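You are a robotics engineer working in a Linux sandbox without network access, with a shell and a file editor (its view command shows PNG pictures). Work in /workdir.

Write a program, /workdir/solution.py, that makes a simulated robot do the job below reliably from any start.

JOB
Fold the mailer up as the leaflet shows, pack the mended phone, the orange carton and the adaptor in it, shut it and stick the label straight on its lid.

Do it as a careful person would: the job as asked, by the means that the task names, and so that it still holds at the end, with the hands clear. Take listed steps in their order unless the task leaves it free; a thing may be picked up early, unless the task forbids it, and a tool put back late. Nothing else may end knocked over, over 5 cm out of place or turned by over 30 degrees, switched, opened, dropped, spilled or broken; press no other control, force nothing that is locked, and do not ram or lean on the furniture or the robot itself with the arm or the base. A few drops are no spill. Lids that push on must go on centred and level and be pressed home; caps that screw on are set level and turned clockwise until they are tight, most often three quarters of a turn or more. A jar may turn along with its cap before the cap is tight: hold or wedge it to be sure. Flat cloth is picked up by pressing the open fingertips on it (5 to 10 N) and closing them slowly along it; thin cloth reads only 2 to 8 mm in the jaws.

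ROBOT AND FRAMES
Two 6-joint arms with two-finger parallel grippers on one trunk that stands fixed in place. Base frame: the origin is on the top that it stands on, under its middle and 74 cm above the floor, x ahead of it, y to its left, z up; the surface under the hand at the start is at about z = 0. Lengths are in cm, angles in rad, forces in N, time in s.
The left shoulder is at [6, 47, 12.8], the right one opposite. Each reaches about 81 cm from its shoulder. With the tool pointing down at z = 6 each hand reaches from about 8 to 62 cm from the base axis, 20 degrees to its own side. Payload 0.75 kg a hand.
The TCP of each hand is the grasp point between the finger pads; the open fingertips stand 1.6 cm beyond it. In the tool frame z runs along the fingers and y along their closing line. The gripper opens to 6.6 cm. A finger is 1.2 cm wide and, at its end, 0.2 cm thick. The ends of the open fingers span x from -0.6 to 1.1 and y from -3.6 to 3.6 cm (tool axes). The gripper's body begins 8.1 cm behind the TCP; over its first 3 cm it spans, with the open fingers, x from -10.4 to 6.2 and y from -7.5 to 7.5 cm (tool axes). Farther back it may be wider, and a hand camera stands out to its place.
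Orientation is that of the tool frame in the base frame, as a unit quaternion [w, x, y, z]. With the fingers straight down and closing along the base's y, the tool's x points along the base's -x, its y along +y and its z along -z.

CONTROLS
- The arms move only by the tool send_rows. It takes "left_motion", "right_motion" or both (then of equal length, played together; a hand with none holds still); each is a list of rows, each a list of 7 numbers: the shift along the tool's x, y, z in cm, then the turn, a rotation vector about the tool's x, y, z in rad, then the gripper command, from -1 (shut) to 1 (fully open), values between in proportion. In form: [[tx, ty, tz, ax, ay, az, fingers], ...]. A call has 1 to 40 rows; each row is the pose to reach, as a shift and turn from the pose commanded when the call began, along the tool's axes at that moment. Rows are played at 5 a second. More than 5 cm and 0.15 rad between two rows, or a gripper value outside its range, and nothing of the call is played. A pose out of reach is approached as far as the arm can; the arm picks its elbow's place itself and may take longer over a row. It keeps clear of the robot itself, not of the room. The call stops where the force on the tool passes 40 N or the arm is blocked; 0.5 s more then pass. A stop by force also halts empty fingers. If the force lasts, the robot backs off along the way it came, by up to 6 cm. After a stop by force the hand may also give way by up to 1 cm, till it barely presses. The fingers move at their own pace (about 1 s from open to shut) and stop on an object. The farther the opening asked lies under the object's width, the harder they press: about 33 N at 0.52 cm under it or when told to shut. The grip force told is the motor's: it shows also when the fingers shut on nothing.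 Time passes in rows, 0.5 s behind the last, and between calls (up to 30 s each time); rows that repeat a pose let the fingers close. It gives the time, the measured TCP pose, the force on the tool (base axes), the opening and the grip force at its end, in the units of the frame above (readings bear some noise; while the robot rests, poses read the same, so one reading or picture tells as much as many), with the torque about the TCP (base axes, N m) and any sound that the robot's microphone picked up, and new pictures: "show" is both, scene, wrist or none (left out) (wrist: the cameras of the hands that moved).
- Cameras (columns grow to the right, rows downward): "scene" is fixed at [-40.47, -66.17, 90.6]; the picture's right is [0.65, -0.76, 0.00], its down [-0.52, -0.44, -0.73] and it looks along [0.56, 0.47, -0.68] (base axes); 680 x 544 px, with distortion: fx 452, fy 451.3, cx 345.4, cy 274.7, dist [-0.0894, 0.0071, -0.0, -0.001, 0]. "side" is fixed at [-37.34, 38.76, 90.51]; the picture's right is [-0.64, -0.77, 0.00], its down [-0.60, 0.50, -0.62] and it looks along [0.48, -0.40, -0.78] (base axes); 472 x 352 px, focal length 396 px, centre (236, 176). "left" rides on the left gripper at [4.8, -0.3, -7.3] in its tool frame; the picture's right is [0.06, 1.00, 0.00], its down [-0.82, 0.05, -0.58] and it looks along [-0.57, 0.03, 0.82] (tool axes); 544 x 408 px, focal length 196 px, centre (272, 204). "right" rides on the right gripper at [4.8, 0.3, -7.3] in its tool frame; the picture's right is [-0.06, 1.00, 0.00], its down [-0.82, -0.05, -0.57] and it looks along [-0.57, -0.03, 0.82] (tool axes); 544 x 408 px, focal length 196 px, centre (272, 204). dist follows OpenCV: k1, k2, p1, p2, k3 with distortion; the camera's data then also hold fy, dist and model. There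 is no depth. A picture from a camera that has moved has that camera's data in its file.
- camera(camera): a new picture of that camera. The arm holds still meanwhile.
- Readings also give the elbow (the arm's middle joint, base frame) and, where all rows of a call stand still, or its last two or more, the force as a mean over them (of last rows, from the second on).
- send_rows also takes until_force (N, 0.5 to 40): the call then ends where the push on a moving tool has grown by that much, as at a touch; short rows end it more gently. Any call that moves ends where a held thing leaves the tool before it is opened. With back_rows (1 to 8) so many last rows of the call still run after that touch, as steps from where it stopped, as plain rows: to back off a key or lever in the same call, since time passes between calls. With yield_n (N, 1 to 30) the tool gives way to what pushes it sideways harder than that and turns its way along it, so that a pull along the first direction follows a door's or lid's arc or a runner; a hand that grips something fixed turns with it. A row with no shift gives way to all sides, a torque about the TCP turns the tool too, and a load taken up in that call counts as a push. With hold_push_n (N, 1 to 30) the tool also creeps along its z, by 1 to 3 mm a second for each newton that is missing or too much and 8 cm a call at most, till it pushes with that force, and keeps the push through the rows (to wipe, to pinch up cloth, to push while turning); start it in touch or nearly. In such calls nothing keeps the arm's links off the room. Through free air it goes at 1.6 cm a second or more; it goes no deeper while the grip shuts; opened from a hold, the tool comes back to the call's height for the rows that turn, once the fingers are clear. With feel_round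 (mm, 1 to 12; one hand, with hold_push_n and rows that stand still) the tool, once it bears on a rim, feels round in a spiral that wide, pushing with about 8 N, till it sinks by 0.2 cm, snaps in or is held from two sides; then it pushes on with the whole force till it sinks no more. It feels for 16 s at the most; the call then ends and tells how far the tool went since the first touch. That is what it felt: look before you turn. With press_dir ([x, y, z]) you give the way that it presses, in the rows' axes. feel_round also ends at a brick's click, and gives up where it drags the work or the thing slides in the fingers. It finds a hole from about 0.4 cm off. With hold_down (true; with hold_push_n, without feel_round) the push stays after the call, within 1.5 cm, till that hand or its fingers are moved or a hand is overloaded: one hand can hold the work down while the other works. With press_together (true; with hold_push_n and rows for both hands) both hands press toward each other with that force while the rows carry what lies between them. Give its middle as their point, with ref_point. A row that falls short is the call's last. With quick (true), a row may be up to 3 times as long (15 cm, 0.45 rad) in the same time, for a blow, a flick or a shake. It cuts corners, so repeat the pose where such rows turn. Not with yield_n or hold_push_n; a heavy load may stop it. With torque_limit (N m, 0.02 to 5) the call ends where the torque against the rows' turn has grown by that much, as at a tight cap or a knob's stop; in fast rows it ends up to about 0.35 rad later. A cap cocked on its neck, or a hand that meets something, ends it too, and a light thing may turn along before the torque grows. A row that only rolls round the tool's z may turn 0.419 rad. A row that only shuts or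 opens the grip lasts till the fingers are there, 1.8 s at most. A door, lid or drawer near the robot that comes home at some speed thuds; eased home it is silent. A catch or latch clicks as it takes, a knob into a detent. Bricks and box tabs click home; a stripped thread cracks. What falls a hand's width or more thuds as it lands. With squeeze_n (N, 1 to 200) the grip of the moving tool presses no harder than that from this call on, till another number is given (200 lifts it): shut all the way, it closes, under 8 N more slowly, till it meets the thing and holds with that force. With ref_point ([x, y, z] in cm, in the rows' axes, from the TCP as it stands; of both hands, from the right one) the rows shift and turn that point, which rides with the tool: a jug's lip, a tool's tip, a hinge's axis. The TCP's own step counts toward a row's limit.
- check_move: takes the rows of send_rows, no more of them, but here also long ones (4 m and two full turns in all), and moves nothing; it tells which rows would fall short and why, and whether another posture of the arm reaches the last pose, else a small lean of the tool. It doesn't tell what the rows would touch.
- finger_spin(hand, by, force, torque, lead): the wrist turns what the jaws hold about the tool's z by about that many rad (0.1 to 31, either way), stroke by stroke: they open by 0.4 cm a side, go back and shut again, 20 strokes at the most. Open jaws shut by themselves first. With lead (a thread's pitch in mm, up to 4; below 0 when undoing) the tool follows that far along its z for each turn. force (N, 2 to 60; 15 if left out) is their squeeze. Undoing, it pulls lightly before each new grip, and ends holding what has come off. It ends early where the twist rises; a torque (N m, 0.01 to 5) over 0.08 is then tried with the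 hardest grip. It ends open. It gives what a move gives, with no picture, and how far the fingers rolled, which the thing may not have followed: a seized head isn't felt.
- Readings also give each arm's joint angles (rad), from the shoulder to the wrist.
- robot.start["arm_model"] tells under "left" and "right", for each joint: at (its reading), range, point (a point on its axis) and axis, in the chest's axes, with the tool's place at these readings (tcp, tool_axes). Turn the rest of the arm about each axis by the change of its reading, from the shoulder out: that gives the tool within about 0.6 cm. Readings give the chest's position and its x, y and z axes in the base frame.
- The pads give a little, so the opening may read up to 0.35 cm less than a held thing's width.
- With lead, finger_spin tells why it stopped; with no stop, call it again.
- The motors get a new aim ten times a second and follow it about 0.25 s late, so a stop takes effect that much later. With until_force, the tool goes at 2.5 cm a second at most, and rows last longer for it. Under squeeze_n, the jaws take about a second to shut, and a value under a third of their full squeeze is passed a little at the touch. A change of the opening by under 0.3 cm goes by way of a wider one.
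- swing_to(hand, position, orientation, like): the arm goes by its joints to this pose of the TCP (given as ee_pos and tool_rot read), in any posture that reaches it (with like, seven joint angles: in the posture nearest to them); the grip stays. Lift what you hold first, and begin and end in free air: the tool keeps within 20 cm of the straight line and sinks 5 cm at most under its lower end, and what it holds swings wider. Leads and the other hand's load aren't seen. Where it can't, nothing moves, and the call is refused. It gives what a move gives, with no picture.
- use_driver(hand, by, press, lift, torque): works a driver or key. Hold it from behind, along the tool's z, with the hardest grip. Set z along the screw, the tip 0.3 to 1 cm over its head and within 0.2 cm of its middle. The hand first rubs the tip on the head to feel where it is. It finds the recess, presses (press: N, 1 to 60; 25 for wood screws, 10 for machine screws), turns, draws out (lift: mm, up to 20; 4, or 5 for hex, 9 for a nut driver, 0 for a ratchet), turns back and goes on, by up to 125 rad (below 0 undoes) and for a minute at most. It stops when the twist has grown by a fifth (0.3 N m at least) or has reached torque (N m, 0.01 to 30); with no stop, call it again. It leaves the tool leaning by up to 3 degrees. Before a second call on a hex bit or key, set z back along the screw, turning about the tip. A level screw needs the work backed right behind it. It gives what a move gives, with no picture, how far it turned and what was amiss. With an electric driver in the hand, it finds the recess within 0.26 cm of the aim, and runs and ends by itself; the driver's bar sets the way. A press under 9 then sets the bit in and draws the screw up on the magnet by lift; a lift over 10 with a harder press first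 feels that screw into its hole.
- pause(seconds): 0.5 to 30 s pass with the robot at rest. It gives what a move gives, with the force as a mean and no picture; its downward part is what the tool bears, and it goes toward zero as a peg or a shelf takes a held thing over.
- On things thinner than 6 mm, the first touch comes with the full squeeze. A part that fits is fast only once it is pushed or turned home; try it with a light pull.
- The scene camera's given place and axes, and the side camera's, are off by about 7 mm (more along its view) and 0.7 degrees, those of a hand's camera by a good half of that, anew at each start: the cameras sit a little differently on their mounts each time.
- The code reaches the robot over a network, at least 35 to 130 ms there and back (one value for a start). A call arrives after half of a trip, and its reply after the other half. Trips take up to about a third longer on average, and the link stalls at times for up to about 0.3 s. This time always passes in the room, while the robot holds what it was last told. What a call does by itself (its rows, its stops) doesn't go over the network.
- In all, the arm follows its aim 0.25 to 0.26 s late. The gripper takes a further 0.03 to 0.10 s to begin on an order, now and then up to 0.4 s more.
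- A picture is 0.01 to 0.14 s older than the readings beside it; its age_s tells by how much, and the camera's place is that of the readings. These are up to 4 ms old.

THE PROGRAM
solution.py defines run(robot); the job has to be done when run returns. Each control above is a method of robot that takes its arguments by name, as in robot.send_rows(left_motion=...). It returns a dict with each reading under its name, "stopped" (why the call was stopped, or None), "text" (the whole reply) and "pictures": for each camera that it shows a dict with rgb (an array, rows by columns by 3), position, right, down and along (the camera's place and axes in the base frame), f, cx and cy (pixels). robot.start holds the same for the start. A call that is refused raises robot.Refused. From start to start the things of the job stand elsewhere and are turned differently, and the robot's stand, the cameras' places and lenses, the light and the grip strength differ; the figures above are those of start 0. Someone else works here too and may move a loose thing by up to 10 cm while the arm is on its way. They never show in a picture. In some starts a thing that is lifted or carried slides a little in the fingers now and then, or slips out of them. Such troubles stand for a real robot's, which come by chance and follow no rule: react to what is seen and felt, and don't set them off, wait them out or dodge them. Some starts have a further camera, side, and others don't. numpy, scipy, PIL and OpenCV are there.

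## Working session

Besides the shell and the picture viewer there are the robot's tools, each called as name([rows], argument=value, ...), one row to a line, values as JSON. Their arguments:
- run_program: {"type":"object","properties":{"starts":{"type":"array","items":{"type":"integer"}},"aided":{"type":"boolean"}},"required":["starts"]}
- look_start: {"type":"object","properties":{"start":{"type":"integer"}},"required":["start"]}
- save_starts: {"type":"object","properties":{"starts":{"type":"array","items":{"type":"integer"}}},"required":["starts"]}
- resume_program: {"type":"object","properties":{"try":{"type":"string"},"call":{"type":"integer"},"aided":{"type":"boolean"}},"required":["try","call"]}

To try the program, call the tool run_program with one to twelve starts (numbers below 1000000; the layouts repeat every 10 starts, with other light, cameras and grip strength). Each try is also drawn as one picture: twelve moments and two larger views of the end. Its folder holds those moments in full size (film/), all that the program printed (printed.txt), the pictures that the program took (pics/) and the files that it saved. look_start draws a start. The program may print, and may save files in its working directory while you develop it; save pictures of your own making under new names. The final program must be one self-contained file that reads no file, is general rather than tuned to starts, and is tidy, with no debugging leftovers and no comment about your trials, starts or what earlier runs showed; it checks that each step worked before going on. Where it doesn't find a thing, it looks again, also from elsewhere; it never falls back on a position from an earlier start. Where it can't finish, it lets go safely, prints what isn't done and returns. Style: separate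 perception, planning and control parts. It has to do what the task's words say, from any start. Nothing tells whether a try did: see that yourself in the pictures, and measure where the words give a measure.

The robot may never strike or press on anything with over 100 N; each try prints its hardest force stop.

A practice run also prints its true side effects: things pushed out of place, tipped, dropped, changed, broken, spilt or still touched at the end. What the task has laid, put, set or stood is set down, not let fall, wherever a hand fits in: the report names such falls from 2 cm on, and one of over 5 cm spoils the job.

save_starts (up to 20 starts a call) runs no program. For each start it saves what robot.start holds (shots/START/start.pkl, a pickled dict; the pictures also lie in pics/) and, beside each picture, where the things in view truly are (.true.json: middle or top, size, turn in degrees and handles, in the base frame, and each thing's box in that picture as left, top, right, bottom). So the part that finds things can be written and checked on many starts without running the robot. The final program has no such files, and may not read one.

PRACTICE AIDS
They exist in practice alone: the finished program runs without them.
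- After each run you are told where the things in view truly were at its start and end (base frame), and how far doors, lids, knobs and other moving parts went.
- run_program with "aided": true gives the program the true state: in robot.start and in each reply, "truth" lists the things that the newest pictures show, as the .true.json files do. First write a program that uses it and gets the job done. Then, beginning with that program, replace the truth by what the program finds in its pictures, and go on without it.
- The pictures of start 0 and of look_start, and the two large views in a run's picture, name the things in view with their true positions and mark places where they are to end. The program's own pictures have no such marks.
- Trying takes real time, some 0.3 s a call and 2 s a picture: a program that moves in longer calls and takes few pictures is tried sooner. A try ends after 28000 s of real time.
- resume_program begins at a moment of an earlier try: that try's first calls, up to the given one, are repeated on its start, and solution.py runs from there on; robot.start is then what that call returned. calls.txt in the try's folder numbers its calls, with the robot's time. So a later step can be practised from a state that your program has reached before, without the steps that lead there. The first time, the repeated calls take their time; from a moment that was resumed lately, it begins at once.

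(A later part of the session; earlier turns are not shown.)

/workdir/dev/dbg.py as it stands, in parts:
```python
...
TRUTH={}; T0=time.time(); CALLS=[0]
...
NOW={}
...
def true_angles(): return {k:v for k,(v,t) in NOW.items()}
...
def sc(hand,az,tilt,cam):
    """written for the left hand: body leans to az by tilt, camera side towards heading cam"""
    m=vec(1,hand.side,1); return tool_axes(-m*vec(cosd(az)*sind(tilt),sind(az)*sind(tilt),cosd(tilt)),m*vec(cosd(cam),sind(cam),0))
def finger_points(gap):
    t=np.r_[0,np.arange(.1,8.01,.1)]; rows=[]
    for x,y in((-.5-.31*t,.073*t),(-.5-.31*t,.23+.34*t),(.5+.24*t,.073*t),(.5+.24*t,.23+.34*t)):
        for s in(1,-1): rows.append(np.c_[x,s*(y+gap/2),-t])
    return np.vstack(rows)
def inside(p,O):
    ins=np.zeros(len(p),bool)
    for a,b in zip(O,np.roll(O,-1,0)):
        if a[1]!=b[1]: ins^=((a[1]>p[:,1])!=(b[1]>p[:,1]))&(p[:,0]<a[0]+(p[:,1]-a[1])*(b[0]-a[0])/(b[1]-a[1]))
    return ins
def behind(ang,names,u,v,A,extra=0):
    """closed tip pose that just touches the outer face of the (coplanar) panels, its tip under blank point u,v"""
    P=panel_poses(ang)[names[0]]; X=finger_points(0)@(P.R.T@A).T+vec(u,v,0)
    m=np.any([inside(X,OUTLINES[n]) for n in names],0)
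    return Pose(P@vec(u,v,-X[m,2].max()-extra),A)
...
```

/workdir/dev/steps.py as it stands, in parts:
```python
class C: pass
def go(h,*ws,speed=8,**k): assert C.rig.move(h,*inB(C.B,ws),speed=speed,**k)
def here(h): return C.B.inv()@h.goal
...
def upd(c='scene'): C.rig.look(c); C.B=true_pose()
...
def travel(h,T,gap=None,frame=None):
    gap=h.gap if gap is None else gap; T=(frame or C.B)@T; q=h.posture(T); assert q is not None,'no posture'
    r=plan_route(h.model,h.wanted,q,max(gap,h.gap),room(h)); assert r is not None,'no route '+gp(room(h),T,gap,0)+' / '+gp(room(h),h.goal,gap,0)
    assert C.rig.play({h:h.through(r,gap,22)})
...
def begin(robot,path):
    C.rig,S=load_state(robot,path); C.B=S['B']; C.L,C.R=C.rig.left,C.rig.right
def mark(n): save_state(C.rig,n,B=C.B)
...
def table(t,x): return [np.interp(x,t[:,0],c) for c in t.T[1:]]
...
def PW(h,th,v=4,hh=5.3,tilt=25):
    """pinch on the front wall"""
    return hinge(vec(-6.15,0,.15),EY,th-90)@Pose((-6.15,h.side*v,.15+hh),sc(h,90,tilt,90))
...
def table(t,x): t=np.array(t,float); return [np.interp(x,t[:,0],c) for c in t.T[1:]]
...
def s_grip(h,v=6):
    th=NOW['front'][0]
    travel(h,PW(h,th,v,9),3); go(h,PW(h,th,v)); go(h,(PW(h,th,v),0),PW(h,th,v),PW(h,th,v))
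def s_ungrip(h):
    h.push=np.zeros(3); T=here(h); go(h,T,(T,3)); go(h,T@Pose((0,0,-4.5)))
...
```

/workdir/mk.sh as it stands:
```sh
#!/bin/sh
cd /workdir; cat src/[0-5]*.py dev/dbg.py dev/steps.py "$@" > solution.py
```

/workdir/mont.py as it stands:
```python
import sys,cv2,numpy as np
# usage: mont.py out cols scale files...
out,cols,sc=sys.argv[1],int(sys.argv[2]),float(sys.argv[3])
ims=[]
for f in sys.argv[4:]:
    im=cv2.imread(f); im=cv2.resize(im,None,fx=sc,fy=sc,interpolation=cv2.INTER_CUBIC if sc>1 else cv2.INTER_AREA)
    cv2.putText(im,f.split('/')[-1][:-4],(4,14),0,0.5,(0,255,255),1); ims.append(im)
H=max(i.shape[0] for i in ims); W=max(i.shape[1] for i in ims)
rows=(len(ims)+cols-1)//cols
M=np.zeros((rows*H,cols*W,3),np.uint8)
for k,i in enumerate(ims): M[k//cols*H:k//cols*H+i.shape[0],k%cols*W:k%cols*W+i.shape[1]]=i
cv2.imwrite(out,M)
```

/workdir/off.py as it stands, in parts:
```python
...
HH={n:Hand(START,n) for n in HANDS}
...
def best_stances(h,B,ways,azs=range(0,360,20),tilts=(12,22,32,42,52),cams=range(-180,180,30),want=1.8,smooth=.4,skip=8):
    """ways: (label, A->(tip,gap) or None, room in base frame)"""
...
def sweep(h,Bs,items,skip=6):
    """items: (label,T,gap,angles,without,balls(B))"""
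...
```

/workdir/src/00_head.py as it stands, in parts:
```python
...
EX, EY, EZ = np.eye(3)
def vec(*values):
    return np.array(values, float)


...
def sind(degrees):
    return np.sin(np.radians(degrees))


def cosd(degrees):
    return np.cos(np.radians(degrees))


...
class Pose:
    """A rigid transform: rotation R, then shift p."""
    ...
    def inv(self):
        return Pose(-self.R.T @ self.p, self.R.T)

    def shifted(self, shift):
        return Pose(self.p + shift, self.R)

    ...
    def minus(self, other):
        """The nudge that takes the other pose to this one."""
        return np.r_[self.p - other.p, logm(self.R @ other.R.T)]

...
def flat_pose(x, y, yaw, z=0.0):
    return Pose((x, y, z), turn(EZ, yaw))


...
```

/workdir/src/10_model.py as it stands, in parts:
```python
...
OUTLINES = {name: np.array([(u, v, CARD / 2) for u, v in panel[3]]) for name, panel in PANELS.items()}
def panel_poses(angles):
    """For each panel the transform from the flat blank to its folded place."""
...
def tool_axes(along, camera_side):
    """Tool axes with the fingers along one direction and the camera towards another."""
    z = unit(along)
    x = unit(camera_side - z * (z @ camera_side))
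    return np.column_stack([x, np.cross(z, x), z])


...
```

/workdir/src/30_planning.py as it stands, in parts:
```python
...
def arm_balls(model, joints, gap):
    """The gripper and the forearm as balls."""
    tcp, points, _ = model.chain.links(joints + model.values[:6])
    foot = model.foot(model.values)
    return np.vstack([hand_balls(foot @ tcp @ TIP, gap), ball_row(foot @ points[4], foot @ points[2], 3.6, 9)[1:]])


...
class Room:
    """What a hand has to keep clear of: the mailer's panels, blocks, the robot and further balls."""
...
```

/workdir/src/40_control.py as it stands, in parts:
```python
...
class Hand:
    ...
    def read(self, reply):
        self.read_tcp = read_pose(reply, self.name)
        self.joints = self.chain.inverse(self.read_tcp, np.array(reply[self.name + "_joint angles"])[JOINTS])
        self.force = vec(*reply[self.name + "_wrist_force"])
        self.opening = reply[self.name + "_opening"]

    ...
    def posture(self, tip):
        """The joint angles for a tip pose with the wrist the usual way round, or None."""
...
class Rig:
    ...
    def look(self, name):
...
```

View /workdir/runs/063_start2/film/11_461s.png

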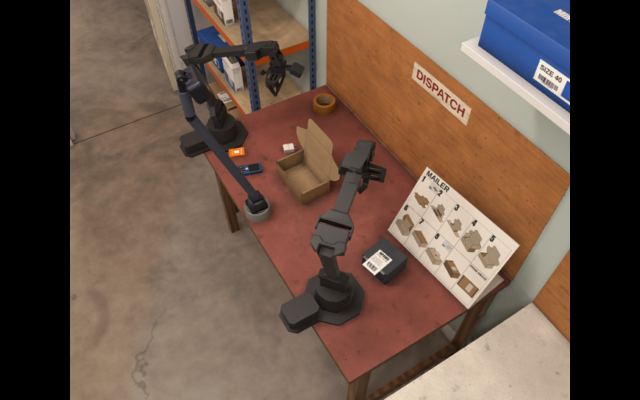

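View /workdir/start0/pics/000_scene.png

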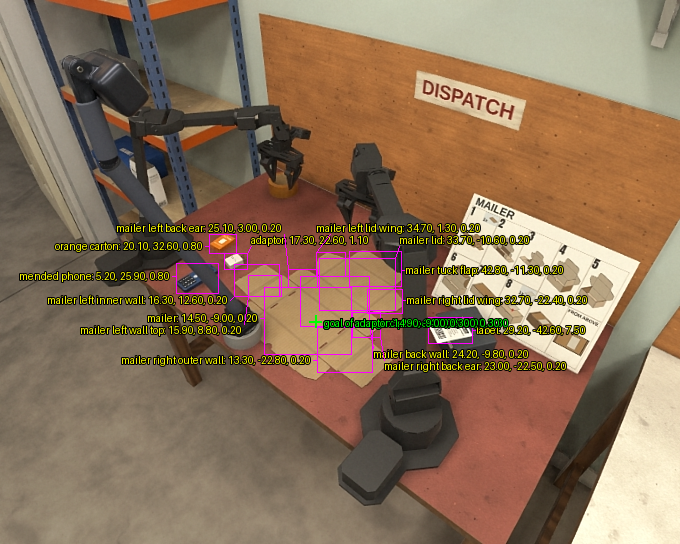

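```bash
cd /workdir && cat >> dev/steps.py <<'EOF'
WING=[(-15,45,45,150),(15,45,35,150),(45,45,25,150),(75,60,25,150),(105,120,15,120),(135,150,25,120),(160,165,35,120),(176,165,45,120)]
def lidtell(h,t,c='scene'):
    C.rig.look(c); Bi=C.B.inv(); e=(Bi@h.tip).minus(Bi@h.goal); a=true_angles(); m=TRUTH['mailer']
    print(t,'err',e[:3].round(1),'F',(Bi.R@h.force).round(0),'w',h.opening,' '.join(f'{k}={a.get(k,0):.0f}{"" if C.rig.reply["clock"]-NOW[k][1]<1 else "?"}' for k in('back','lid','wingL','wingR','tuck','front')),m['centre'],m['yaw']+90,m['tilt'])
def wing_pose(h,a,lid=0,back=86):
    n='wing'+('L' if h.side>0 else 'R')
    return behind({'back':back,'lid':lid,n:a},[n],20.6,h.side*13.8,sc(h,*table(WING,a)))
def s_wing(h):
    n='wing'+('L' if h.side>0 else 'R'); lid=NOW['lid'][0]
    travel(h,wing_pose(h,-25,lid),0)
    for r in((-25,45),(60,105),(120,150),(160,176)):
        go(h,*[wing_pose(h,a,0) for a in np.linspace(*r,5)]); lidtell(h,f'w {r[1]}')
    go(h,wing_pose(h,176,-10)); lidtell(h,'-10'); go(h,wing_pose(h,176,-20)); lidtell(h,'-20')
    go(h,*[wing_pose(h,a,0) for a in np.linspace(176,65,7)],speed=12); go(h,here(h).shifted(-3*here(h).R[:,2])); lidtell(h,'rest')
EOF
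cat > dev/e35.py <<'EOF'
def run(robot):
    begin(robot,'063_start2/state_c.pkl'); L,R=C.L,C.R
    upd(); s_wing(R); mark('a')
EOF
./mk.sh dev/e35.py
```

```text
(no output)
```

resume_program(try="063_start2", call=293, aided=true)

```text
start 2: the program crashed; ended at 466 s after 9 calls; force stops 1, the hardest at 50 N; side effects: send box front is still touched; send box flap is still touched; picture: runs/064_start2/film.png
truly, at the start (base frame, cm): mailer middle [19.9, -4.8, 0.2], turned -102.0 degrees; mended phone middle [6.2, 21.9, 0.8], turned -108.0 degrees; mailer inside top [20.3, -4.9, 0.3], turned -102.0 degrees; orange carton middle [6.2, 33.3, 0.8], turned -110.0 degrees; adaptor middle [27.7, 23.9, 1.1], turned -108.0 degrees; label middle [24.0, -46.6, 7.5], turned -78.0 degrees; mailer lid middle [38.7, -8.9, 0.2], turned to -0.0 degrees (shut 90.0, open 0.0); mailer back wall middle [29.4, -6.9, 0.2], turned to -0.0 degrees (shut 90.0, open 0.0); mailer right lid wing middle [36.2, -20.5, 0.2], turned to 0.0 degrees (shut 90.0, open 0.0); mailer right back ear middle [26.6, -19.3, 0.2], turned to 0.0 degrees (shut 90.0, open 0.0); mailer tuck flap middle [47.7, -10.9, 0.2], turned to -0.0 degrees (shut 90.0, open 0.0); mailer left lid wing middle [41.3, 2.6, 0.2], turned to 0.0 degrees (shut 90.0, open 0.0); mailer left inner wall middle [24.6, 16.3, 0.2], turned to 0.0 degrees (shut 90.0, open 0.0); mailer right outer wall middle [17.0, -18.4, 0.2], turned to 0.0 degrees (shut 90.0, open 0.0); mailer left back ear middle [32.0, 5.6, 0.2], turned to 0.0 degrees (shut 90.0, open 0.0); mailer left wall top middle [23.7, 12.5, 0.2], turned to 0.0 degrees (shut 90.0, open 0.0)
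truly, at the end (base frame, cm): mailer middle [23.6, 5.3, 0.9], turned -84.0 degrees; mended phone middle [6.2, 21.9, 0.8], turned -108.0 degrees; mailer inside top [24.0, 5.3, 1.0], turned -84.0 degrees; orange carton middle [6.2, 33.3, 0.8], turned -110.0 degrees; adaptor middle [27.7, 23.9, 1.1], turned -108.0 degrees; label middle [24.0, -46.6, 7.5], turned -78.0 degrees; mailer left front ear middle [19.1, 15.1, 3.6], turned to 89.5 degrees (shut 90.0, open 0.0); mailer front wall middle [17.4, 4.9, 4.4], turned to 88.9 degrees (shut 90.0, open 0.0); mailer left wall top middle [22.5, 15.7, 7.3], turned to 80.9 degrees (shut 90.0, open 0.0); mailer right lid wing middle [28.6, -5.2, 14.0], turned to 1.4 degrees (shut 90.0, open 0.0); mailer left inner wall middle [22.6, 15.1, 3.9], turned to 98.4 degrees (shut 90.0, open 0.0); mailer left outer wall middle [22.5, 15.8, 3.7], turned to 89.7 degrees (shut 90.0, open 0.0); mailer tuck flap middle [22.3, 6.5, 20.6], turned to 14.3 degrees (shut 90.0, open 0.0); mailer lid middle [27.5, 6.5, 13.1], turned to 35.8 degrees (shut 90.0, open 0.0); mailer left back ear middle [26.3, 15.8, 3.9], turned to 89.8 degrees (shut 90.0, open 0.0); mailer right wall top middle [24.6, -4.2, 8.7], turned to 85.1 degrees (shut 90.0, open 0.0)
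truly, parts that move: mailer lid turns from 90 (shut) to 0 (open) degrees: -0 at the start, -0.3 to 35.8 on the way, 35.8 at the end; mailer back wall turns from 90 (shut) to 0 (open) degrees: -0 at the start, -0 to 84 on the way, 84 at the end; mailer right lid wing turns from 90 (shut) to 0 (open) degrees: 0 at the start, 0 to 11.9 on the way, 1.4 at the end; mailer right back ear turns from 90 (shut) to 0 (open) degrees: 0 at the start, 0 to 94.7 on the way, 89.5 at the end; mailer tuck flap turns from 90 (shut) to 0 (open) degrees: -0 at the start, -0 to 14.4 on the way, 14.3 at the end; mailer left lid wing turns from 90 (shut) to 0 (open) degrees: 0 at the start, 0 to 7.6 on the way, 7 at the end; mailer left inner wall turns from 90 (shut) to 0 (open) degrees: 0 at the start, 0 to 98.4 on the way, 98.4 at the end; mailer right outer wall turns from 90 (shut) to 0 (open) degrees: 0 at the start, 0 to 90.4 on the way, 89.6 at the end
w 45 err [ 0.5 -0.2  0.1] F [ 3. -0. -6.] w 0.0 back=84? lid=8 wingL=8 wingR=11 tuck=-0? front=88 [22.7, 4.4, 0.3] 1.0 1
w 105 err [ 0.6 -0.2  0.3] F [ -5. -14.  -1.] w 0.0 back=84? lid=20 wingL=8 wingR=3 tuck=2 front=90 [22.5, 4.3, 0.3] 1.0 2
w 150 err [ 0.8 -0.5  2.3] F [ -8. -31.  14.] w 0.0 back=84? lid=26 wingL=7 wingR=2 tuck=13 front=89 [23.5, 5.0, 0.7] 6.0 3
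   >> call 302 stopped in row 5 (right hand): the force on the tool passed its limit at 50 N (the readings are from after the stop); the commanded pose is now the measured one
Traceback (most recent call last):
  File "solution.py", line 1207, in run
    upd(); s_wing(R); mark('a')
           ~~~~~~^^^
  File "solution.py", line 1202, in s_wing
    go(h,*[wing_pose(h,a,0) for a in np.linspace(*r,5)]); lidtell(h,f'w {r[1]}')
    ~~^^^^^^^^^^^^^^^^^^^^^^^^^^^^^^^^^^^^^^^^^^^^^^^^^^
  File "solution.py", line 989, in go
    def go(h,*ws,speed=8,**k): assert C.rig.move(h,*inB(C.B,ws),speed=speed,**k)
                                      ~~~~~~~~~~^^^^^^^^^^^^^^^^^^^^^^^^^^^^^^^^
AssertionError
```

```bash
cd /workdir && cat > /tmp/w1.py <<'EOF'
exec(open('/workdir/off.py').read())
TRAY={'front':87,'back':85,'outerL':90,'outerR':90,'topL':85,'topR':85,'innerL':95,'innerR':95,'frontearL':90,'frontearR':90,'backearL':90,'backearR':90}
def behind2(ang,name,u,v,A):
    P=panel_poses(ang)[name]; X=finger_points(0)@(P.R.T@A).T+vec(u,v,0)
    m=inside(X,OUTLINES[name]); k=X[m,2].argmax()
    return Pose(P@vec(u,v,-X[m,2].max()),A),X[m][k]
h=HH['right']; o=HH['left']; B=flat_pose(22.7,4.4,0)
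hb=arm_balls(o.model,o.posture(B@PW(o,87,6)),0)
for u,v in((18.3,13.6),):
  ways=[]
  for a in (-15,15,45,75,105,135,155,172):
    ang={**TRAY,'wingR':a}
    def f(A,a=a,ang=ang):
        T,c=behind2(ang,'wingR',u,-v,A)
        if (c[0]-13.25)*abs(cosd(a))/(abs(c[1])-9.2)>1.2 or abs(c[1])<12.5: return None
        return T,0
    ways.append((a,f,Room({},B,ang,[hb],without=['wingR'])))
  best_stances(h,B,ways,azs=range(30,220,15),tilts=(15,25,35,45,55,65))
EOF
time python3 /tmp/w1.py
```

```text
-15 (150, 65, 30) [ 1.07  0.23  2.07 -1.98  0.54  0.48] tuck 2.5 lid 2.7 wingL 4.5
15 (165, 65, 60) [ 1.21  0.18  2.14 -1.64  0.83  0.52] lid 5.2 innerR 5.3 outerR 5.5
45 (150, 65, 60) [ 1.39  0.04  2.31 -1.73  0.77  0.68] topL 5.9 lid 6.1 front 6.3
75 (150, 65, 90) [ 1.48  0.09  2.22 -1.63  0.84  0.86] outerR 5.5 topR 5.5 innerR 5.7
105 (150, 65, 90) [ 1.5   0.16  2.12 -1.59  0.85  0.82] front 4.3 outerR 4.5 topR 4.6
135 (150, 65, 90) [ 1.47  0.22  2.03 -1.58  0.83  0.79] topR 3.2 front 3.3 outerR 3.3
155 (150, 55, 120) [ 1.4   0.22  1.9  -1.24  0.73  0.96] lid 3.3 robot 4.2 innerR 4.4
172 (150, 55, 120) [ 1.37  0.24  1.87 -1.24  0.71  0.94] lid 2.0 tuck 3.9 robot 4.0
real	0m17.859s
user	0m17.516s
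sys	0m0.194s
```

```bash
cd /workdir && sed -i 's/        T,c=behind2(ang,.wingR.,u,-v,A)/        T,c=behind2(ang,"wingR",u,-v,A)\n        if A[:,2]@panel_poses(ang)["wingR"].R[:,2]<.25: return None/' /tmp/w1.py && time python3 /tmp/w1.py
```

```text
-15 (45, 45, -180) [0.64 0.42 1.51 0.79 1.42 0.26] lid 5.0 tuck 5.8 wingL 7.3
15 (45, 45, -180) [0.67 0.35 1.61 0.8  1.38 0.25] lid 4.5 tuck 4.7 wingL 6.7
45 (60, 25, 150) [0.87 0.2  1.68 0.45 1.15 0.19] tuck 2.7 lid 2.9 backearR 6.1
75 (75, 25, 150) [0.96 0.15 1.73 0.4  1.   0.29] tuck 2.8 lid 2.9 innerR 6.0
105 (120, 25, 120) [ 1.16  0.12  1.77 -0.07  0.82  0.15] tuck 2.8 lid 3.4 outerR 5.1
135 (135, 25, 120) [ 1.22  0.22  1.64 -0.23  0.9   0.26] tuck 2.2 lid 2.9 innerR 4.3
155 (150, 35, 120) [ 1.3   0.25  1.67 -0.57  0.85  0.47] tuck 2.3 lid 2.5 innerR 4.3
172 (165, 45, 120) [ 1.38  0.34  1.61 -0.87  0.99  0.59] lid 2.0 robot 2.2 tuck 3.4
real	0m15.293s
user	0m15.238s
sys	0m0.045s
```

```bash
cd /workdir && cat >> dev/steps.py <<'EOF'
WING=[(-15,45,45,170),(15,45,45,170),(45,60,28,150),(75,75,25,150),(105,115,25,125),(135,135,25,120),(155,150,35,120),(176,165,45,120)]
def wing_pose(h,a,lid=0,back=86):
    n='wing'+('L' if h.side>0 else 'R')
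    return behind({'back':back,'lid':lid,n:a},[n],18.3,h.side*13.8,sc(h,*table(WING,a)))
def s_wing(h):
    n='wing'+('L' if h.side>0 else 'R'); lid=NOW['lid'][0]
    travel(h,wing_pose(h,-25,lid),0)
    for r,l in(((-25,30),8),((40,60),8),((70,105),3),((120,150),-5),((160,176),-8)):
        go(h,*[wing_pose(h,a,l) for a in np.linspace(*r,5)]); lidtell(h,f'w {r[1]}')
    go(h,wing_pose(h,176,-18)); lidtell(h,'-18')
    go(h,*[wing_pose(h,a,0) for a in np.linspace(176,65,7)],speed=12); go(h,here(h).shifted(-3*here(h).R[:,2])); lidtell(h,'rest')
EOF
./mk.sh dev/e35.py
```

```text
(no output)
```

resume_program(try="063_start2", call=293, aided=true)

```text
start 2: the program ran to its end; ended at 473 s after 17 calls; force stops 0; side effects: send box front is still touched; picture: runs/065_start2/film.png
truly, at the start (base frame, cm): mailer middle [19.9, -4.8, 0.2], turned -102.0 degrees; mended phone middle [6.2, 21.9, 0.8], turned -108.0 degrees; mailer inside top [20.3, -4.9, 0.3], turned -102.0 degrees; orange carton middle [6.2, 33.3, 0.8], turned -110.0 degrees; adaptor middle [27.7, 23.9, 1.1], turned -108.0 degrees; label middle [24.0, -46.6, 7.5], turned -78.0 degrees; mailer lid middle [38.7, -8.9, 0.2], turned to -0.0 degrees (shut 90.0, open 0.0); mailer back wall middle [29.4, -6.9, 0.2], turned to -0.0 degrees (shut 90.0, open 0.0); mailer right lid wing middle [36.2, -20.5, 0.2], turned to 0.0 degrees (shut 90.0, open 0.0); mailer right back ear middle [26.6, -19.3, 0.2], turned to 0.0 degrees (shut 90.0, open 0.0); mailer tuck flap middle [47.7, -10.9, 0.2], turned to -0.0 degrees (shut 90.0, open 0.0); mailer left lid wing middle [41.3, 2.6, 0.2], turned to 0.0 degrees (shut 90.0, open 0.0); mailer left inner wall middle [24.6, 16.3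, 0.2], turned to 0.0 degrees (shut 90.0, open 0.0); mailer right outer wall middle [17.0, -18.4, 0.2], turned to 0.0 degrees (shut 90.0, open 0.0); mailer left back ear middle [32.0, 5.6, 0.2], turned to 0.0 degrees (shut 90.0, open 0.0); mailer left wall top middle [23.7, 12.5, 0.2], turned to 0.0 degrees (shut 90.0, open 0.0)
truly, at the end (base frame, cm): mailer middle [22.9, 4.6, 0.2], turned -88.0 degrees; mended phone middle [6.2, 21.9, 0.8], turned -108.0 degrees; mailer inside top [23.3, 4.6, 0.3], turned -88.0 degrees; orange carton middle [6.2, 33.3, 0.8], turned -110.0 degrees; adaptor middle [27.7, 23.9, 1.1], turned -108.0 degrees; label middle [24.0, -46.6, 7.5], turned -78.0 degrees; mailer left front ear middle [19.0, 14.4, 3.7], turned to 89.5 degrees (shut 90.0, open 0.0); mailer right lid wing middle [28.3, -4.3, 13.5], turned to 92.4 degrees (shut 90.0, open 0.0); mailer front wall middle [16.6, 4.3, 3.7], turned to 87.8 degrees (shut 90.0, open 0.0); mailer left wall top middle [22.5, 14.6, 7.3], turned to 81.2 degrees (shut 90.0, open 0.0); mailer left inner wall middle [22.5, 14.2, 3.9], turned to 98.1 degrees (shut 90.0, open 0.0); mailer left outer wall middle [22.5, 14.9, 3.7], turned to 89.6 degrees (shut 90.0, open 0.0); mailer right wall top middle [23.3, -5.5, 7.3], turned to 85.8 degrees (shut 90.0, open 0.0); mailer left back ear middle [26.2, 14.7, 3.8], turned to 89.5 degrees (shut 90.0, open 0.0); mailer right back ear middle [27.0, -5.3, 3.9], turned to 89.7 degrees (shut 90.0, open 0.0); mailer right outer wall middle [23.3, -5.8, 3.7], turned to 89.6 degrees (shut 90.0, open 0.0)
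truly, parts that move: mailer lid turns from 90 (shut) to 0 (open) degrees: -0 at the start, -9 to 4 on the way, -9 at the end; mailer back wall turns from 90 (shut) to 0 (open) degrees: -0 at the start, -0 to 84 on the way, 83.9 at the end; mailer right lid wing turns from 90 (shut) to 0 (open) degrees: 0 at the start, 0 to 172 on the way, 92.4 at the end; mailer right back ear turns from 90 (shut) to 0 (open) degrees: 0 at the start, 0 to 89.7 on the way, 89.7 at the end; mailer tuck flap turns from 90 (shut) to 0 (open) degrees: -0 at the start, -0.1 to -0 on the way, -0.1 at the end; mailer left lid wing turns from 90 (shut) to 0 (open) degrees: 0 at the start, 0 to 0 on the way, 0 at the end; mailer left inner wall turns from 90 (shut) to 0 (open) degrees: 0 at the start, 0 to 98.1 on the way, 98.1 at the end; mailer right outer wall turns from 90 (shut) to 0 (open) degrees: 0 at the start, 0 to 89.6 on the way, 89.6 at the end
w 30 err [ 0.5 -0.3  0. ] F [13.  8. -1.] w 0.0 back=84? lid=-0? wingL=8? wingR=20 tuck=-0? front=87 [22.7, 4.4, 0.2] 1.0 0
w 60 err [ 0.5 -0.3  0.1] F [10.  8.  2.] w 0.0 back=84? lid=-0? wingL=8? wingR=49 tuck=-0? front=87 [22.7, 4.4, 0.2] 1.0 0
w 105 err [ 0.4 -0.1  0. ] F [ -5. -13.  -3.] w 0.0 back=84? lid=4 wingL=8? wingR=105 tuck=-0? front=88 [22.7, 4.4, 0.2] 2.0 0
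w 150 err [-0.4  0.   0. ] F [-1.  1.  6.] w 0.0 back=84? lid=-3 wingL=8? wingR=147 tuck=-0 front=88 [22.9, 4.5, 0.2] 2.0 0
w 176 err [-0.3  0.1  0.1] F [ -3. -13.  -1.] w 0.0 back=84? lid=-3 wingL=8? wingR=171 tuck=-0 front=88 [22.9, 4.5, 0.2] 2.0 0
-18 err [-0.6  0.1  0.1] F [ -7. -12.   3.] w 0.0 back=84 lid=-9 wingL=8? wingR=172 tuck=-0 front=88 [22.9, 4.5, 0.2] 2.0 0
rest err [-0.   0.   0.1] F [ 0.  1. -6.] w 0.0 back=84? lid=-9? wingL=8? wingR=92 tuck=-0? front=88 [22.9, 4.6, 0.2] 2.0 0
STATE a call 310 clock 473.0 real 67
```

```bash
cd /workdir && cat >> off.py <<'EOF'
TRAY={'front':87,'back':85,'outerL':90,'outerR':90,'topL':85,'topR':85,'innerL':95,'innerR':95,'frontearL':90,'frontearR':90,'backearL':90,'backearR':90}
EOF
cat >> dev/steps.py <<'EOF'
def tuck_pose(h,lid,a,t,cam,back=0,v=4.5,r=3):
    side=vec(0,h.side,0); A=tool_axes(-(EX*cosd(t)+side*sind(t)),cam*(side*cosd(t)-EX*sind(t)))
    return panel_poses({'back':85,'lid':lid,'tuck':a})['tuck']@Pose((25.2+r,h.side*v,.15),A)@Pose((0,0,-back))
EOF
cat > /tmp/w2.py <<'EOF'
exec(open('/workdir/off.py').read())
h=HH['left']; o=HH['right']; Bs=[flat_pose(22.7,4.4,0),flat_pose(22.7,-4,0),flat_pose(26,0,0)]
hb=lambda B: arm_balls(o.model,o.posture(B@PW(o,87,6)),0)
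for t in (0,30,50,70):
  for cam in (1,-1):
    print(t,cam)
    sweep(h,Bs,[(f'{l} {a}',tuck_pose(h,l,a,t,cam,b),0,{**TRAY,'wingL':92,'wingR':92,'lid':l,'tuck':a},['tuck'],hb) for l,a,b in((-9,0,5),(-9,0,0),(-25,55,0),(-45,110,0),(-25,60,5))])
EOF
python3 /tmp/w2.py
```

```text
0 1
-9 0 [11.6   4.5  26.58] -- -- -- | lid 4.0 wingL 5.6 back 5.7
-9 0 [10.39  4.5  21.73] 0.21 -- -- | lid 4.0 back 5.3 wingL 5.6
-25 55 [11.48  4.5  20.29] 0.84 0.64 0.74 | lid 4.4 back 4.7 wingL 5.3
-45 110 [13.32  4.5  16.4 ] 0.98 0.73 0.82 | wingL 2.3 robot 2.9 lid 3.9
-25 60 [ 8.74  4.5  24.5 ] 0.75 0.57 0.68 | back 5.8 innerL 5.9 outerL 6.2
0 -1
-9 0 [11.6   4.5  26.58] -- -- -- | lid 4.0 wingL 5.4 back 5.7
-9 0 [10.39  4.5  21.73] 0.23 -- -- | lid 4.0 back 5.3 wingL 5.4
-25 55 [11.48  4.5  20.29] 0.33 0.33 0.39 | lid 4.4 back 4.7 outerL 5.4
-45 110 [13.32  4.5  16.4 ] -0.38 -0.26 -0.28 | wingL 2.4 lid 3.9 robot 4.6
-25 60 [ 8.74  4.5  24.5 ] 0.26 0.29 0.34 | outerL 5.4 innerL 5.6 back 5.8
30 1
-9 0 [11.43  7.   25.93] 0.68 0.66 0.61 | lid 5.1 wingL 5.4 back 6.1
-9 0 [10.39  4.5  21.73] 0.83 0.79 0.75 | lid 3.9 wingL 4.5 backearL 5.3
-25 55 [11.48  4.5  20.29] 0.59 0.66 0.64 | lid 3.8 wingL 4.1 outerL 4.3
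-45 110 [13.32  4.5  16.4 ] 0.35 0.43 0.32 | wingL -0.7 lid 3.4 outerL 4.3
-25 60 [ 9.08  7.   23.92] 0.63 0.68 0.65 | outerL 5.0 innerL 5.5 backearL 5.6
30 -1
-9 0 [11.43  7.   25.93] 0.69 0.59 0.62 | lid 5.3 wingL 5.5 backearL 6.1
-9 0 [10.39  4.5  21.73] 0.78 0.61 0.71 | lid 4.4 wingL 4.5 backearL 5.3
-25 55 [11.48  4.5  20.29] 0.58 0.51 0.63 | wingL 4.3 outerL 4.3 backearL 4.3
-45 110 [13.32  4.5  16.4 ] -0.84 -0.66 -0.73 | wingL -0.5 lid 3.9 outerL 4.3
-25 60 [ 9.08  7.   23.92] 0.59 0.42 0.60 | outerL 5.0 innerL 5.5 backearL 5.6
50 1
-9 0 [11.16  8.33 24.85] 0.96 1.01 0.97 | lid 6.2 wingL 6.5 back 7.0
-9 0 [10.39  4.5  21.73] 0.98 0.90 0.97 | lid 3.1 wingL 4.8 back 6.1
-25 55 [11.48  4.5  20.29] 0.37 0.29 0.37 | wingL 3.0 lid 3.1 outerL 5.3
-45 110 [13.32  4.5  16.4 ] -1.12 0.20 -1.12 | wingL -1.0 lid 2.8 outerL 5.3
-25 60 [ 9.64  8.33 22.95] 0.38 0.26 0.36 | wingL 4.9 outerL 5.9 innerL 6.4
50 -1
-9 0 [11.16  8.33 24.85] 0.97 0.94 0.98 | lid 6.9 back 7.1 wingL 7.1
-9 0 [10.39  4.5  21.73] 0.98 0.89 0.98 | lid 3.8 wingL 4.8 back 6.1
-25 55 [11.48  4.5  20.29] 0.37 0.29 0.37 | wingL 3.2 lid 3.7 back 5.4
-45 110 [13.32  4.5  16.4 ] 0.10 0.21 0.10 | wingL -0.9 lid 3.1 outerL 5.5
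-25 60 [ 9.64  8.33 22.95] 0.38 0.26 0.36 | wingL 5.5 back 6.7 outerL 6.7
70 1
-9 0 [10.8   9.2  23.39] 1.02 0.83 0.96 | lid 4.5 wingL 5.3 back 7.4
-9 0 [10.39  4.5  21.73] 0.90 0.74 0.86 | lid 2.5 wingL 3.5 back 6.4
-25 55 [11.48  4.5  20.29] 0.54 0.47 0.59 | wingL 1.9 lid 2.4 back 6.3
-45 110 [13.32  4.5  16.4 ] -0.60 -0.66 -0.55 | wingL -0.8 lid 1.9 outerL 5.8
-25 60 [10.39  9.2  21.65] 0.48 0.47 0.51 | wingL 3.9 lid 4.6 back 7.1
70 -1
-9 0 [10.8   9.2  23.39] 1.02 0.83 0.96 | lid 5.2 wingL 6.1 back 7.4
-9 0 [10.39  4.5  21.73] 0.90 0.74 0.86 | lid 2.6 wingL 3.5 back 6.4
-25 55 [11.48  4.5  20.29] 0.64 0.48 0.60 | wingL 1.9 lid 2.6 back 6.3
-45 110 [13.32  4.5  16.4 ] 0.72 0.57 0.65 | wingL -0.8 lid 2.0 back 5.7
-25 60 [10.39  9.2  21.65] 0.72 0.52 0.65 | wingL 4.4 lid 5.2 back 7.1
```

```bash
cd /workdir && cat >> dev/steps.py <<'EOF'
def s_hold(h,lean=87,f=10):
    s_grip(h); h.push=vec(0,0,-f); go(h,PW(h,lean,6),PW(h,lean,6))
def s_tuck(h,top=112,bend=-45):
    def T(l,a,b=0): return tuck_pose(h,l,a,20,1,b,2,3.6)
    l0=NOW['lid'][0]; a0=NOW['tuck'][0]
    travel(h,T(l0,a0,5),4); go(h,T(l0,a0)); go(h,(T(l0,a0),0),T(l0,a0),T(l0,a0)); lidtell(h,'pinch')
    go(h,*[T(l0+(bend-l0)*k,a0+(top-a0)*k) for k in np.linspace(0,1,9)]); lidtell(h,'twisted')
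    go(h,*[T(bend*(1-.5*k),top*(1-.45*k)) for k in np.linspace(0,1,5)],(T(bend*.5,top*.55),4),T(bend*.5,top*.55,5)); lidtell(h,'rest')
EOF
cat > dev/e36.py <<'EOF'
def run(robot):
    begin(robot,'065_start2/state_a.pkl'); L,R=C.L,C.R
    upd(); s_hold(R); s_ungrip(L); upd(); s_wing(L); mark('a'); upd(); s_tuck(L); mark('b'); rig=C.rig; rig.look('left'); rig.look('right')
EOF
./mk.sh dev/e36.py
```

```text
(no output)
```

resume_program(try="065_start2", call=310, aided=true)

```text
start 2: the program ran to its end; ended at 521 s after 35 calls; force stops 0; side effects: send box front is still touched; picture: runs/066_start2/film.png
truly, at the start (base frame, cm): mailer middle [19.9, -4.8, 0.2], turned -102.0 degrees; mended phone middle [6.2, 21.9, 0.8], turned -108.0 degrees; mailer inside top [20.3, -4.9, 0.3], turned -102.0 degrees; orange carton middle [6.2, 33.3, 0.8], turned -110.0 degrees; adaptor middle [27.7, 23.9, 1.1], turned -108.0 degrees; label middle [24.0, -46.6, 7.5], turned -78.0 degrees; mailer lid middle [38.7, -8.9, 0.2], turned to -0.0 degrees (shut 90.0, open 0.0); mailer back wall middle [29.4, -6.9, 0.2], turned to -0.0 degrees (shut 90.0, open 0.0); mailer right lid wing middle [36.2, -20.5, 0.2], turned to 0.0 degrees (shut 90.0, open 0.0); mailer right back ear middle [26.6, -19.3, 0.2], turned to 0.0 degrees (shut 90.0, open 0.0); mailer tuck flap middle [47.7, -10.9, 0.2], turned to -0.0 degrees (shut 90.0, open 0.0); mailer left lid wing middle [41.3, 2.6, 0.2], turned to 0.0 degrees (shut 90.0, open 0.0); mailer left inner wall middle [24.6, 16.3, 0.2], turned to 0.0 degrees (shut 90.0, open 0.0); mailer right outer wall middle [17.0, -18.4, 0.2], turned to 0.0 degrees (shut 90.0, open 0.0); mailer left back ear middle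 [32.0, 5.6, 0.2], turned to 0.0 degrees (shut 90.0, open 0.0); mailer left wall top middle [23.7, 12.5, 0.2], turned to 0.0 degrees (shut 90.0, open 0.0)
truly, at the end (base frame, cm): mailer middle [23.2, 4.0, 0.2], turned -89.0 degrees; mended phone middle [6.2, 21.9, 0.8], turned -108.0 degrees; mailer inside top [23.6, 4.0, 0.3], turned -89.0 degrees; orange carton middle [6.2, 33.3, 0.8], turned -110.0 degrees; adaptor middle [27.7, 23.9, 1.1], turned -108.0 degrees; label middle [24.0, -46.6, 7.5], turned -78.0 degrees; mailer right front ear middle [19.7, -6.0, 3.7], turned to 89.5 degrees (shut 90.0, open 0.0); mailer tuck flap middle [29.2, 4.1, 21.1], turned to 59.2 degrees (shut 90.0, open 0.0); mailer right wall top middle [23.3, -6.0, 7.3], turned to 85.8 degrees (shut 90.0, open 0.0); mailer front wall middle [16.9, 4.0, 3.7], turned to 86.6 degrees (shut 90.0, open 0.0); mailer right inner wall middle [23.3, -5.6, 3.8], turned to 93.7 degrees (shut 90.0, open 0.0); mailer right outer wall middle [23.3, -6.3, 3.7], turned to 89.6 degrees (shut 90.0, open 0.0); mailer right lid wing middle [28.4, -5.0, 13.6], turned to 92.0 degrees (shut 90.0, open 0.0); mailer lid middle [30.9, 4.1, 13.2], turned to -1.5 degrees (shut 90.0, open 0.0); mailer left lid wing middle [28.2, 13.2, 13.6], turned to 92.3 degrees (shut 90.0, open 0.0); mailer back wall middle [29.7, 4.1, 3.7], turned to 83.9 degrees (shut 90.0, open 0.0)
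truly, parts that move: mailer lid turns from 90 (shut) to 0 (open) degrees: -0 at the start, -17.4 to 4 on the way, -1.5 at the end; mailer back wall turns from 90 (shut) to 0 (open) degrees: -0 at the start, -0 to 84 on the way, 83.9 at the end; mailer right lid wing turns from 90 (shut) to 0 (open) degrees: 0 at the start, 0 to 172 on the way, 92 at the end; mailer right back ear turns from 90 (shut) to 0 (open) degrees: 0 at the start, 0 to 89.7 on the way, 89.7 at the end; mailer tuck flap turns from 90 (shut) to 0 (open) degrees: -0 at the start, -0.1 to 115.7 on the way, 59.2 at the end; mailer left lid wing turns from 90 (shut) to 0 (open) degrees: 0 at the start, 0 to 172 on the way, 92.3 at the end; mailer left inner wall turns from 90 (shut) to 0 (open) degrees: 0 at the start, 0 to 98.1 on the way, 98.1 at the end; mailer right outer wall turns from 90 (shut) to 0 (open) degrees: 0 at the start, 0 to 89.6 on the way, 89.6 at the end
w 30 err [0.5 0.2 0.1] F [11. -4.  0.] w 0.0 back=84? lid=-2? wingL=24 wingR=92? tuck=-0? front=88 [22.8, 4.5, 0.4] 3.0 3
w 60 err [0.4 0.2 0.1] F [10. -5.  1.] w 0.0 back=84? lid=-2? wingL=53 wingR=92? tuck=-0? front=88 [22.8, 4.5, 0.4] 3.0 3
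w 105 err [0.4 0.1 0.2] F [-3.  8. -1.] w 0.0 back=84? lid=2 wingL=107 wingR=92? tuck=-0? front=88 [22.8, 4.4, 0.5] 3.0 3
w 150 err [-0.2  0.  -0.1] F [-0.  1.  5.] w 0.0 back=84? lid=-2 wingL=140 wingR=92? tuck=-0? front=87 [23.2, 4.1, 0.2] 0.0 0
w 176 err [-0.1 -0.2  0.1] F [-2.  8.  0.] w 0.0 back=84 lid=-4 wingL=172 wingR=92? tuck=-0 front=87 [23.2, 4.1, 0.2] 0.0 0
-18 err [-0.4 -0.3  0.2] F [-7. 10.  3.] w 0.0 back=84 lid=-9 wingL=172 wingR=92? tuck=-0 front=87 [23.2, 4.1, 0.2] 0.0 0
rest err [ 0.2 -0.1  0.2] F [ 1. -2. -7.] w 0.0 back=84? lid=-9? wingL=92 wingR=92 tuck=-0? front=87 [23.2, 4.1, 0.2] 0.0 0
STATE a call 334 clock 504.4 real 162
pinch err [-0.1  0.  -0. ] F [ 9. -8.  2.] w 0.0 back=84? lid=1 wingL=92 wingR=92 tuck=0 front=87 [23.2, 4.1, 0.2] 1.0 1
twisted err [0.8 0.1 1.9] F [ 3. -3. 15.] w 0.0 back=84? lid=-17 wingL=92 wingR=92 tuck=116 front=87 [23.2, 4.0, 0.2] 1.0 0
rest err [0.1 0.1 0.5] F [ 4. -7.  0.] w 3.99 back=84? lid=-2 wingL=92 wingR=92 tuck=59 front=87 [23.2, 4.0, 0.2] 1.0 0
STATE b call 343 clock 520.4 real 199
```

```bash
cd /workdir && ls runs/066_start2/pics | tail -8 && python3 mont.py pics/a.png 2 1 $(ls runs/066_start2/pics/*.png | tail -4)
```

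```text
404_scene.json
404_scene.png
406_scene.json
406_scene.png
407_left.json
407_left.png
408_right.json
408_right.png
```

View /workdir/pics/a.png

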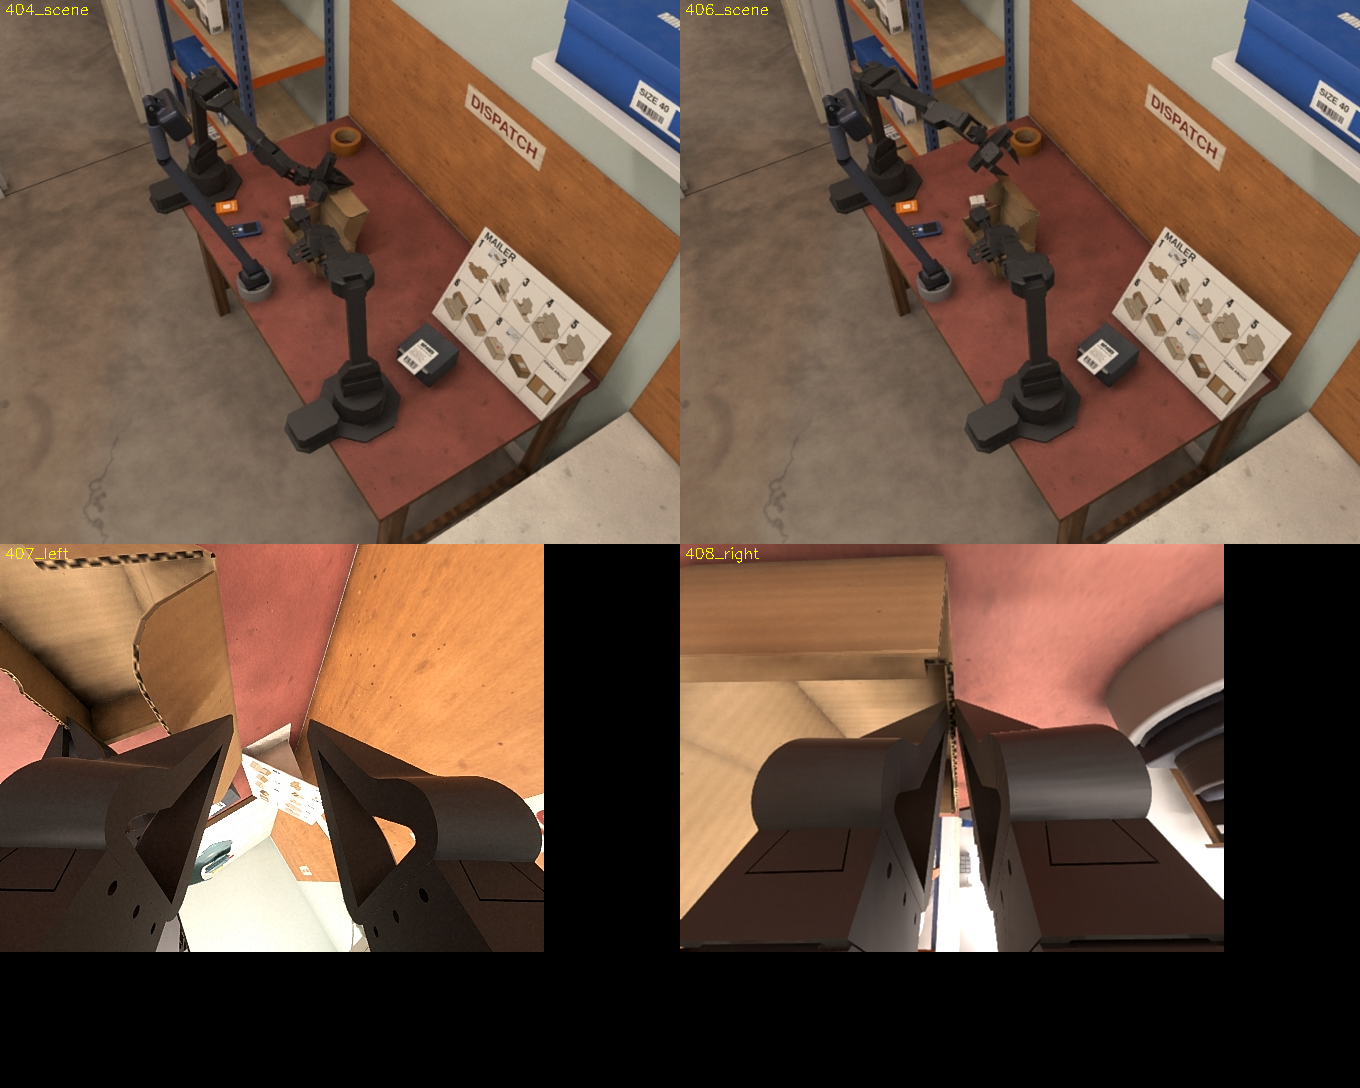

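```bash
cd /workdir && ls -t pics | head -40; grep -il leaflet *.py dev/*.py
```

```text
a.png
b.png
solution.py
dev/e1.py
dev/steps.py
```

```bash
cd /workdir && cat dev/e1.py | head -40; ls runs | head -5; ls runs/001*/pics runs/002*/pics | head -60
```

```text
def run(robot):
    b=Bot(robot)
    print([m for m in dir(robot) if not m.startswith('_')])
    print(type(robot.start.get('truth')), list(b.truth))
    t=time.time()
    r=b.swing('right',[25,-12,25],DOWN); print(r['text']); print(list(r)); b.rep('right'); print(time.time()-t)
    r=b.go('right',[12,-9,25],show='wrist'); print(r['text']); print(list(r));b.rep('right'); print(time.time()-t)
    b.swing('left',[30,22,22],DOWN); b.rep('left')
    b.cam('left'); print(time.time()-t)
    b.go('left',[15,26,16]); b.rep('left'); b.cam('left')
    # leaflet and feeder
    b.go('right',[26,-30,28]); b.rep('right')
    b.go('right',[24,-40,22],Rz(-30)@DOWN); b.rep('right'); b.cam('right')
    b.go('right',[32,-44,22],Rz(-10)@Rax([0,1,0],-30)@DOWN); b.rep('right'); b.cam('right')
    b.go('right',[26,-30,28],DOWN)
    # look at the left gripper with the right camera
    b.go('right',[25,-12,22],DOWN)
    b.go('right',[25,-6,22],Rz(90)@Rax([0,1,0],-50)@DOWN);b.rep('right')
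    b.go('left',[25,12,20],DOWN); b.rep('left'); b.cam('right')
    b.go('left',[25,12,20],Rz(-90)@DOWN); b.rep('left'); b.cam('right')
    b.go('left',[25,12,20],Rz(-90)@DOWN,g=-1); b.go('left',[25,12,20],g=-1);b.rep('left'); b.cam('right')
    print(time.time()-t)
002_start0
003_start4
004_start2
004_start4
005_start14
runs/002_start0/pics:
000_left.json
000_left.png
000_right.json
000_right.png
000_scene.json
000_scene.png
000_side.json
000_side.png
002_right.json
002_right.png
004_left.json
004_left.png
007_left.json
007_left.png
010_right.json
010_right.png
013_right.json
013_right.png
019_right.json
019_right.png
021_right.json
021_right.png
025_right.json
025_right.pngls: cannot access 'runs/001*/pics': No such file or directory
```

```bash
cd /workdir && python3 mont.py pics/a.png 2 1.6 runs/002_start0/pics/010_right.png runs/002_start0/pics/013_right.png
```

```text
(no output)
```

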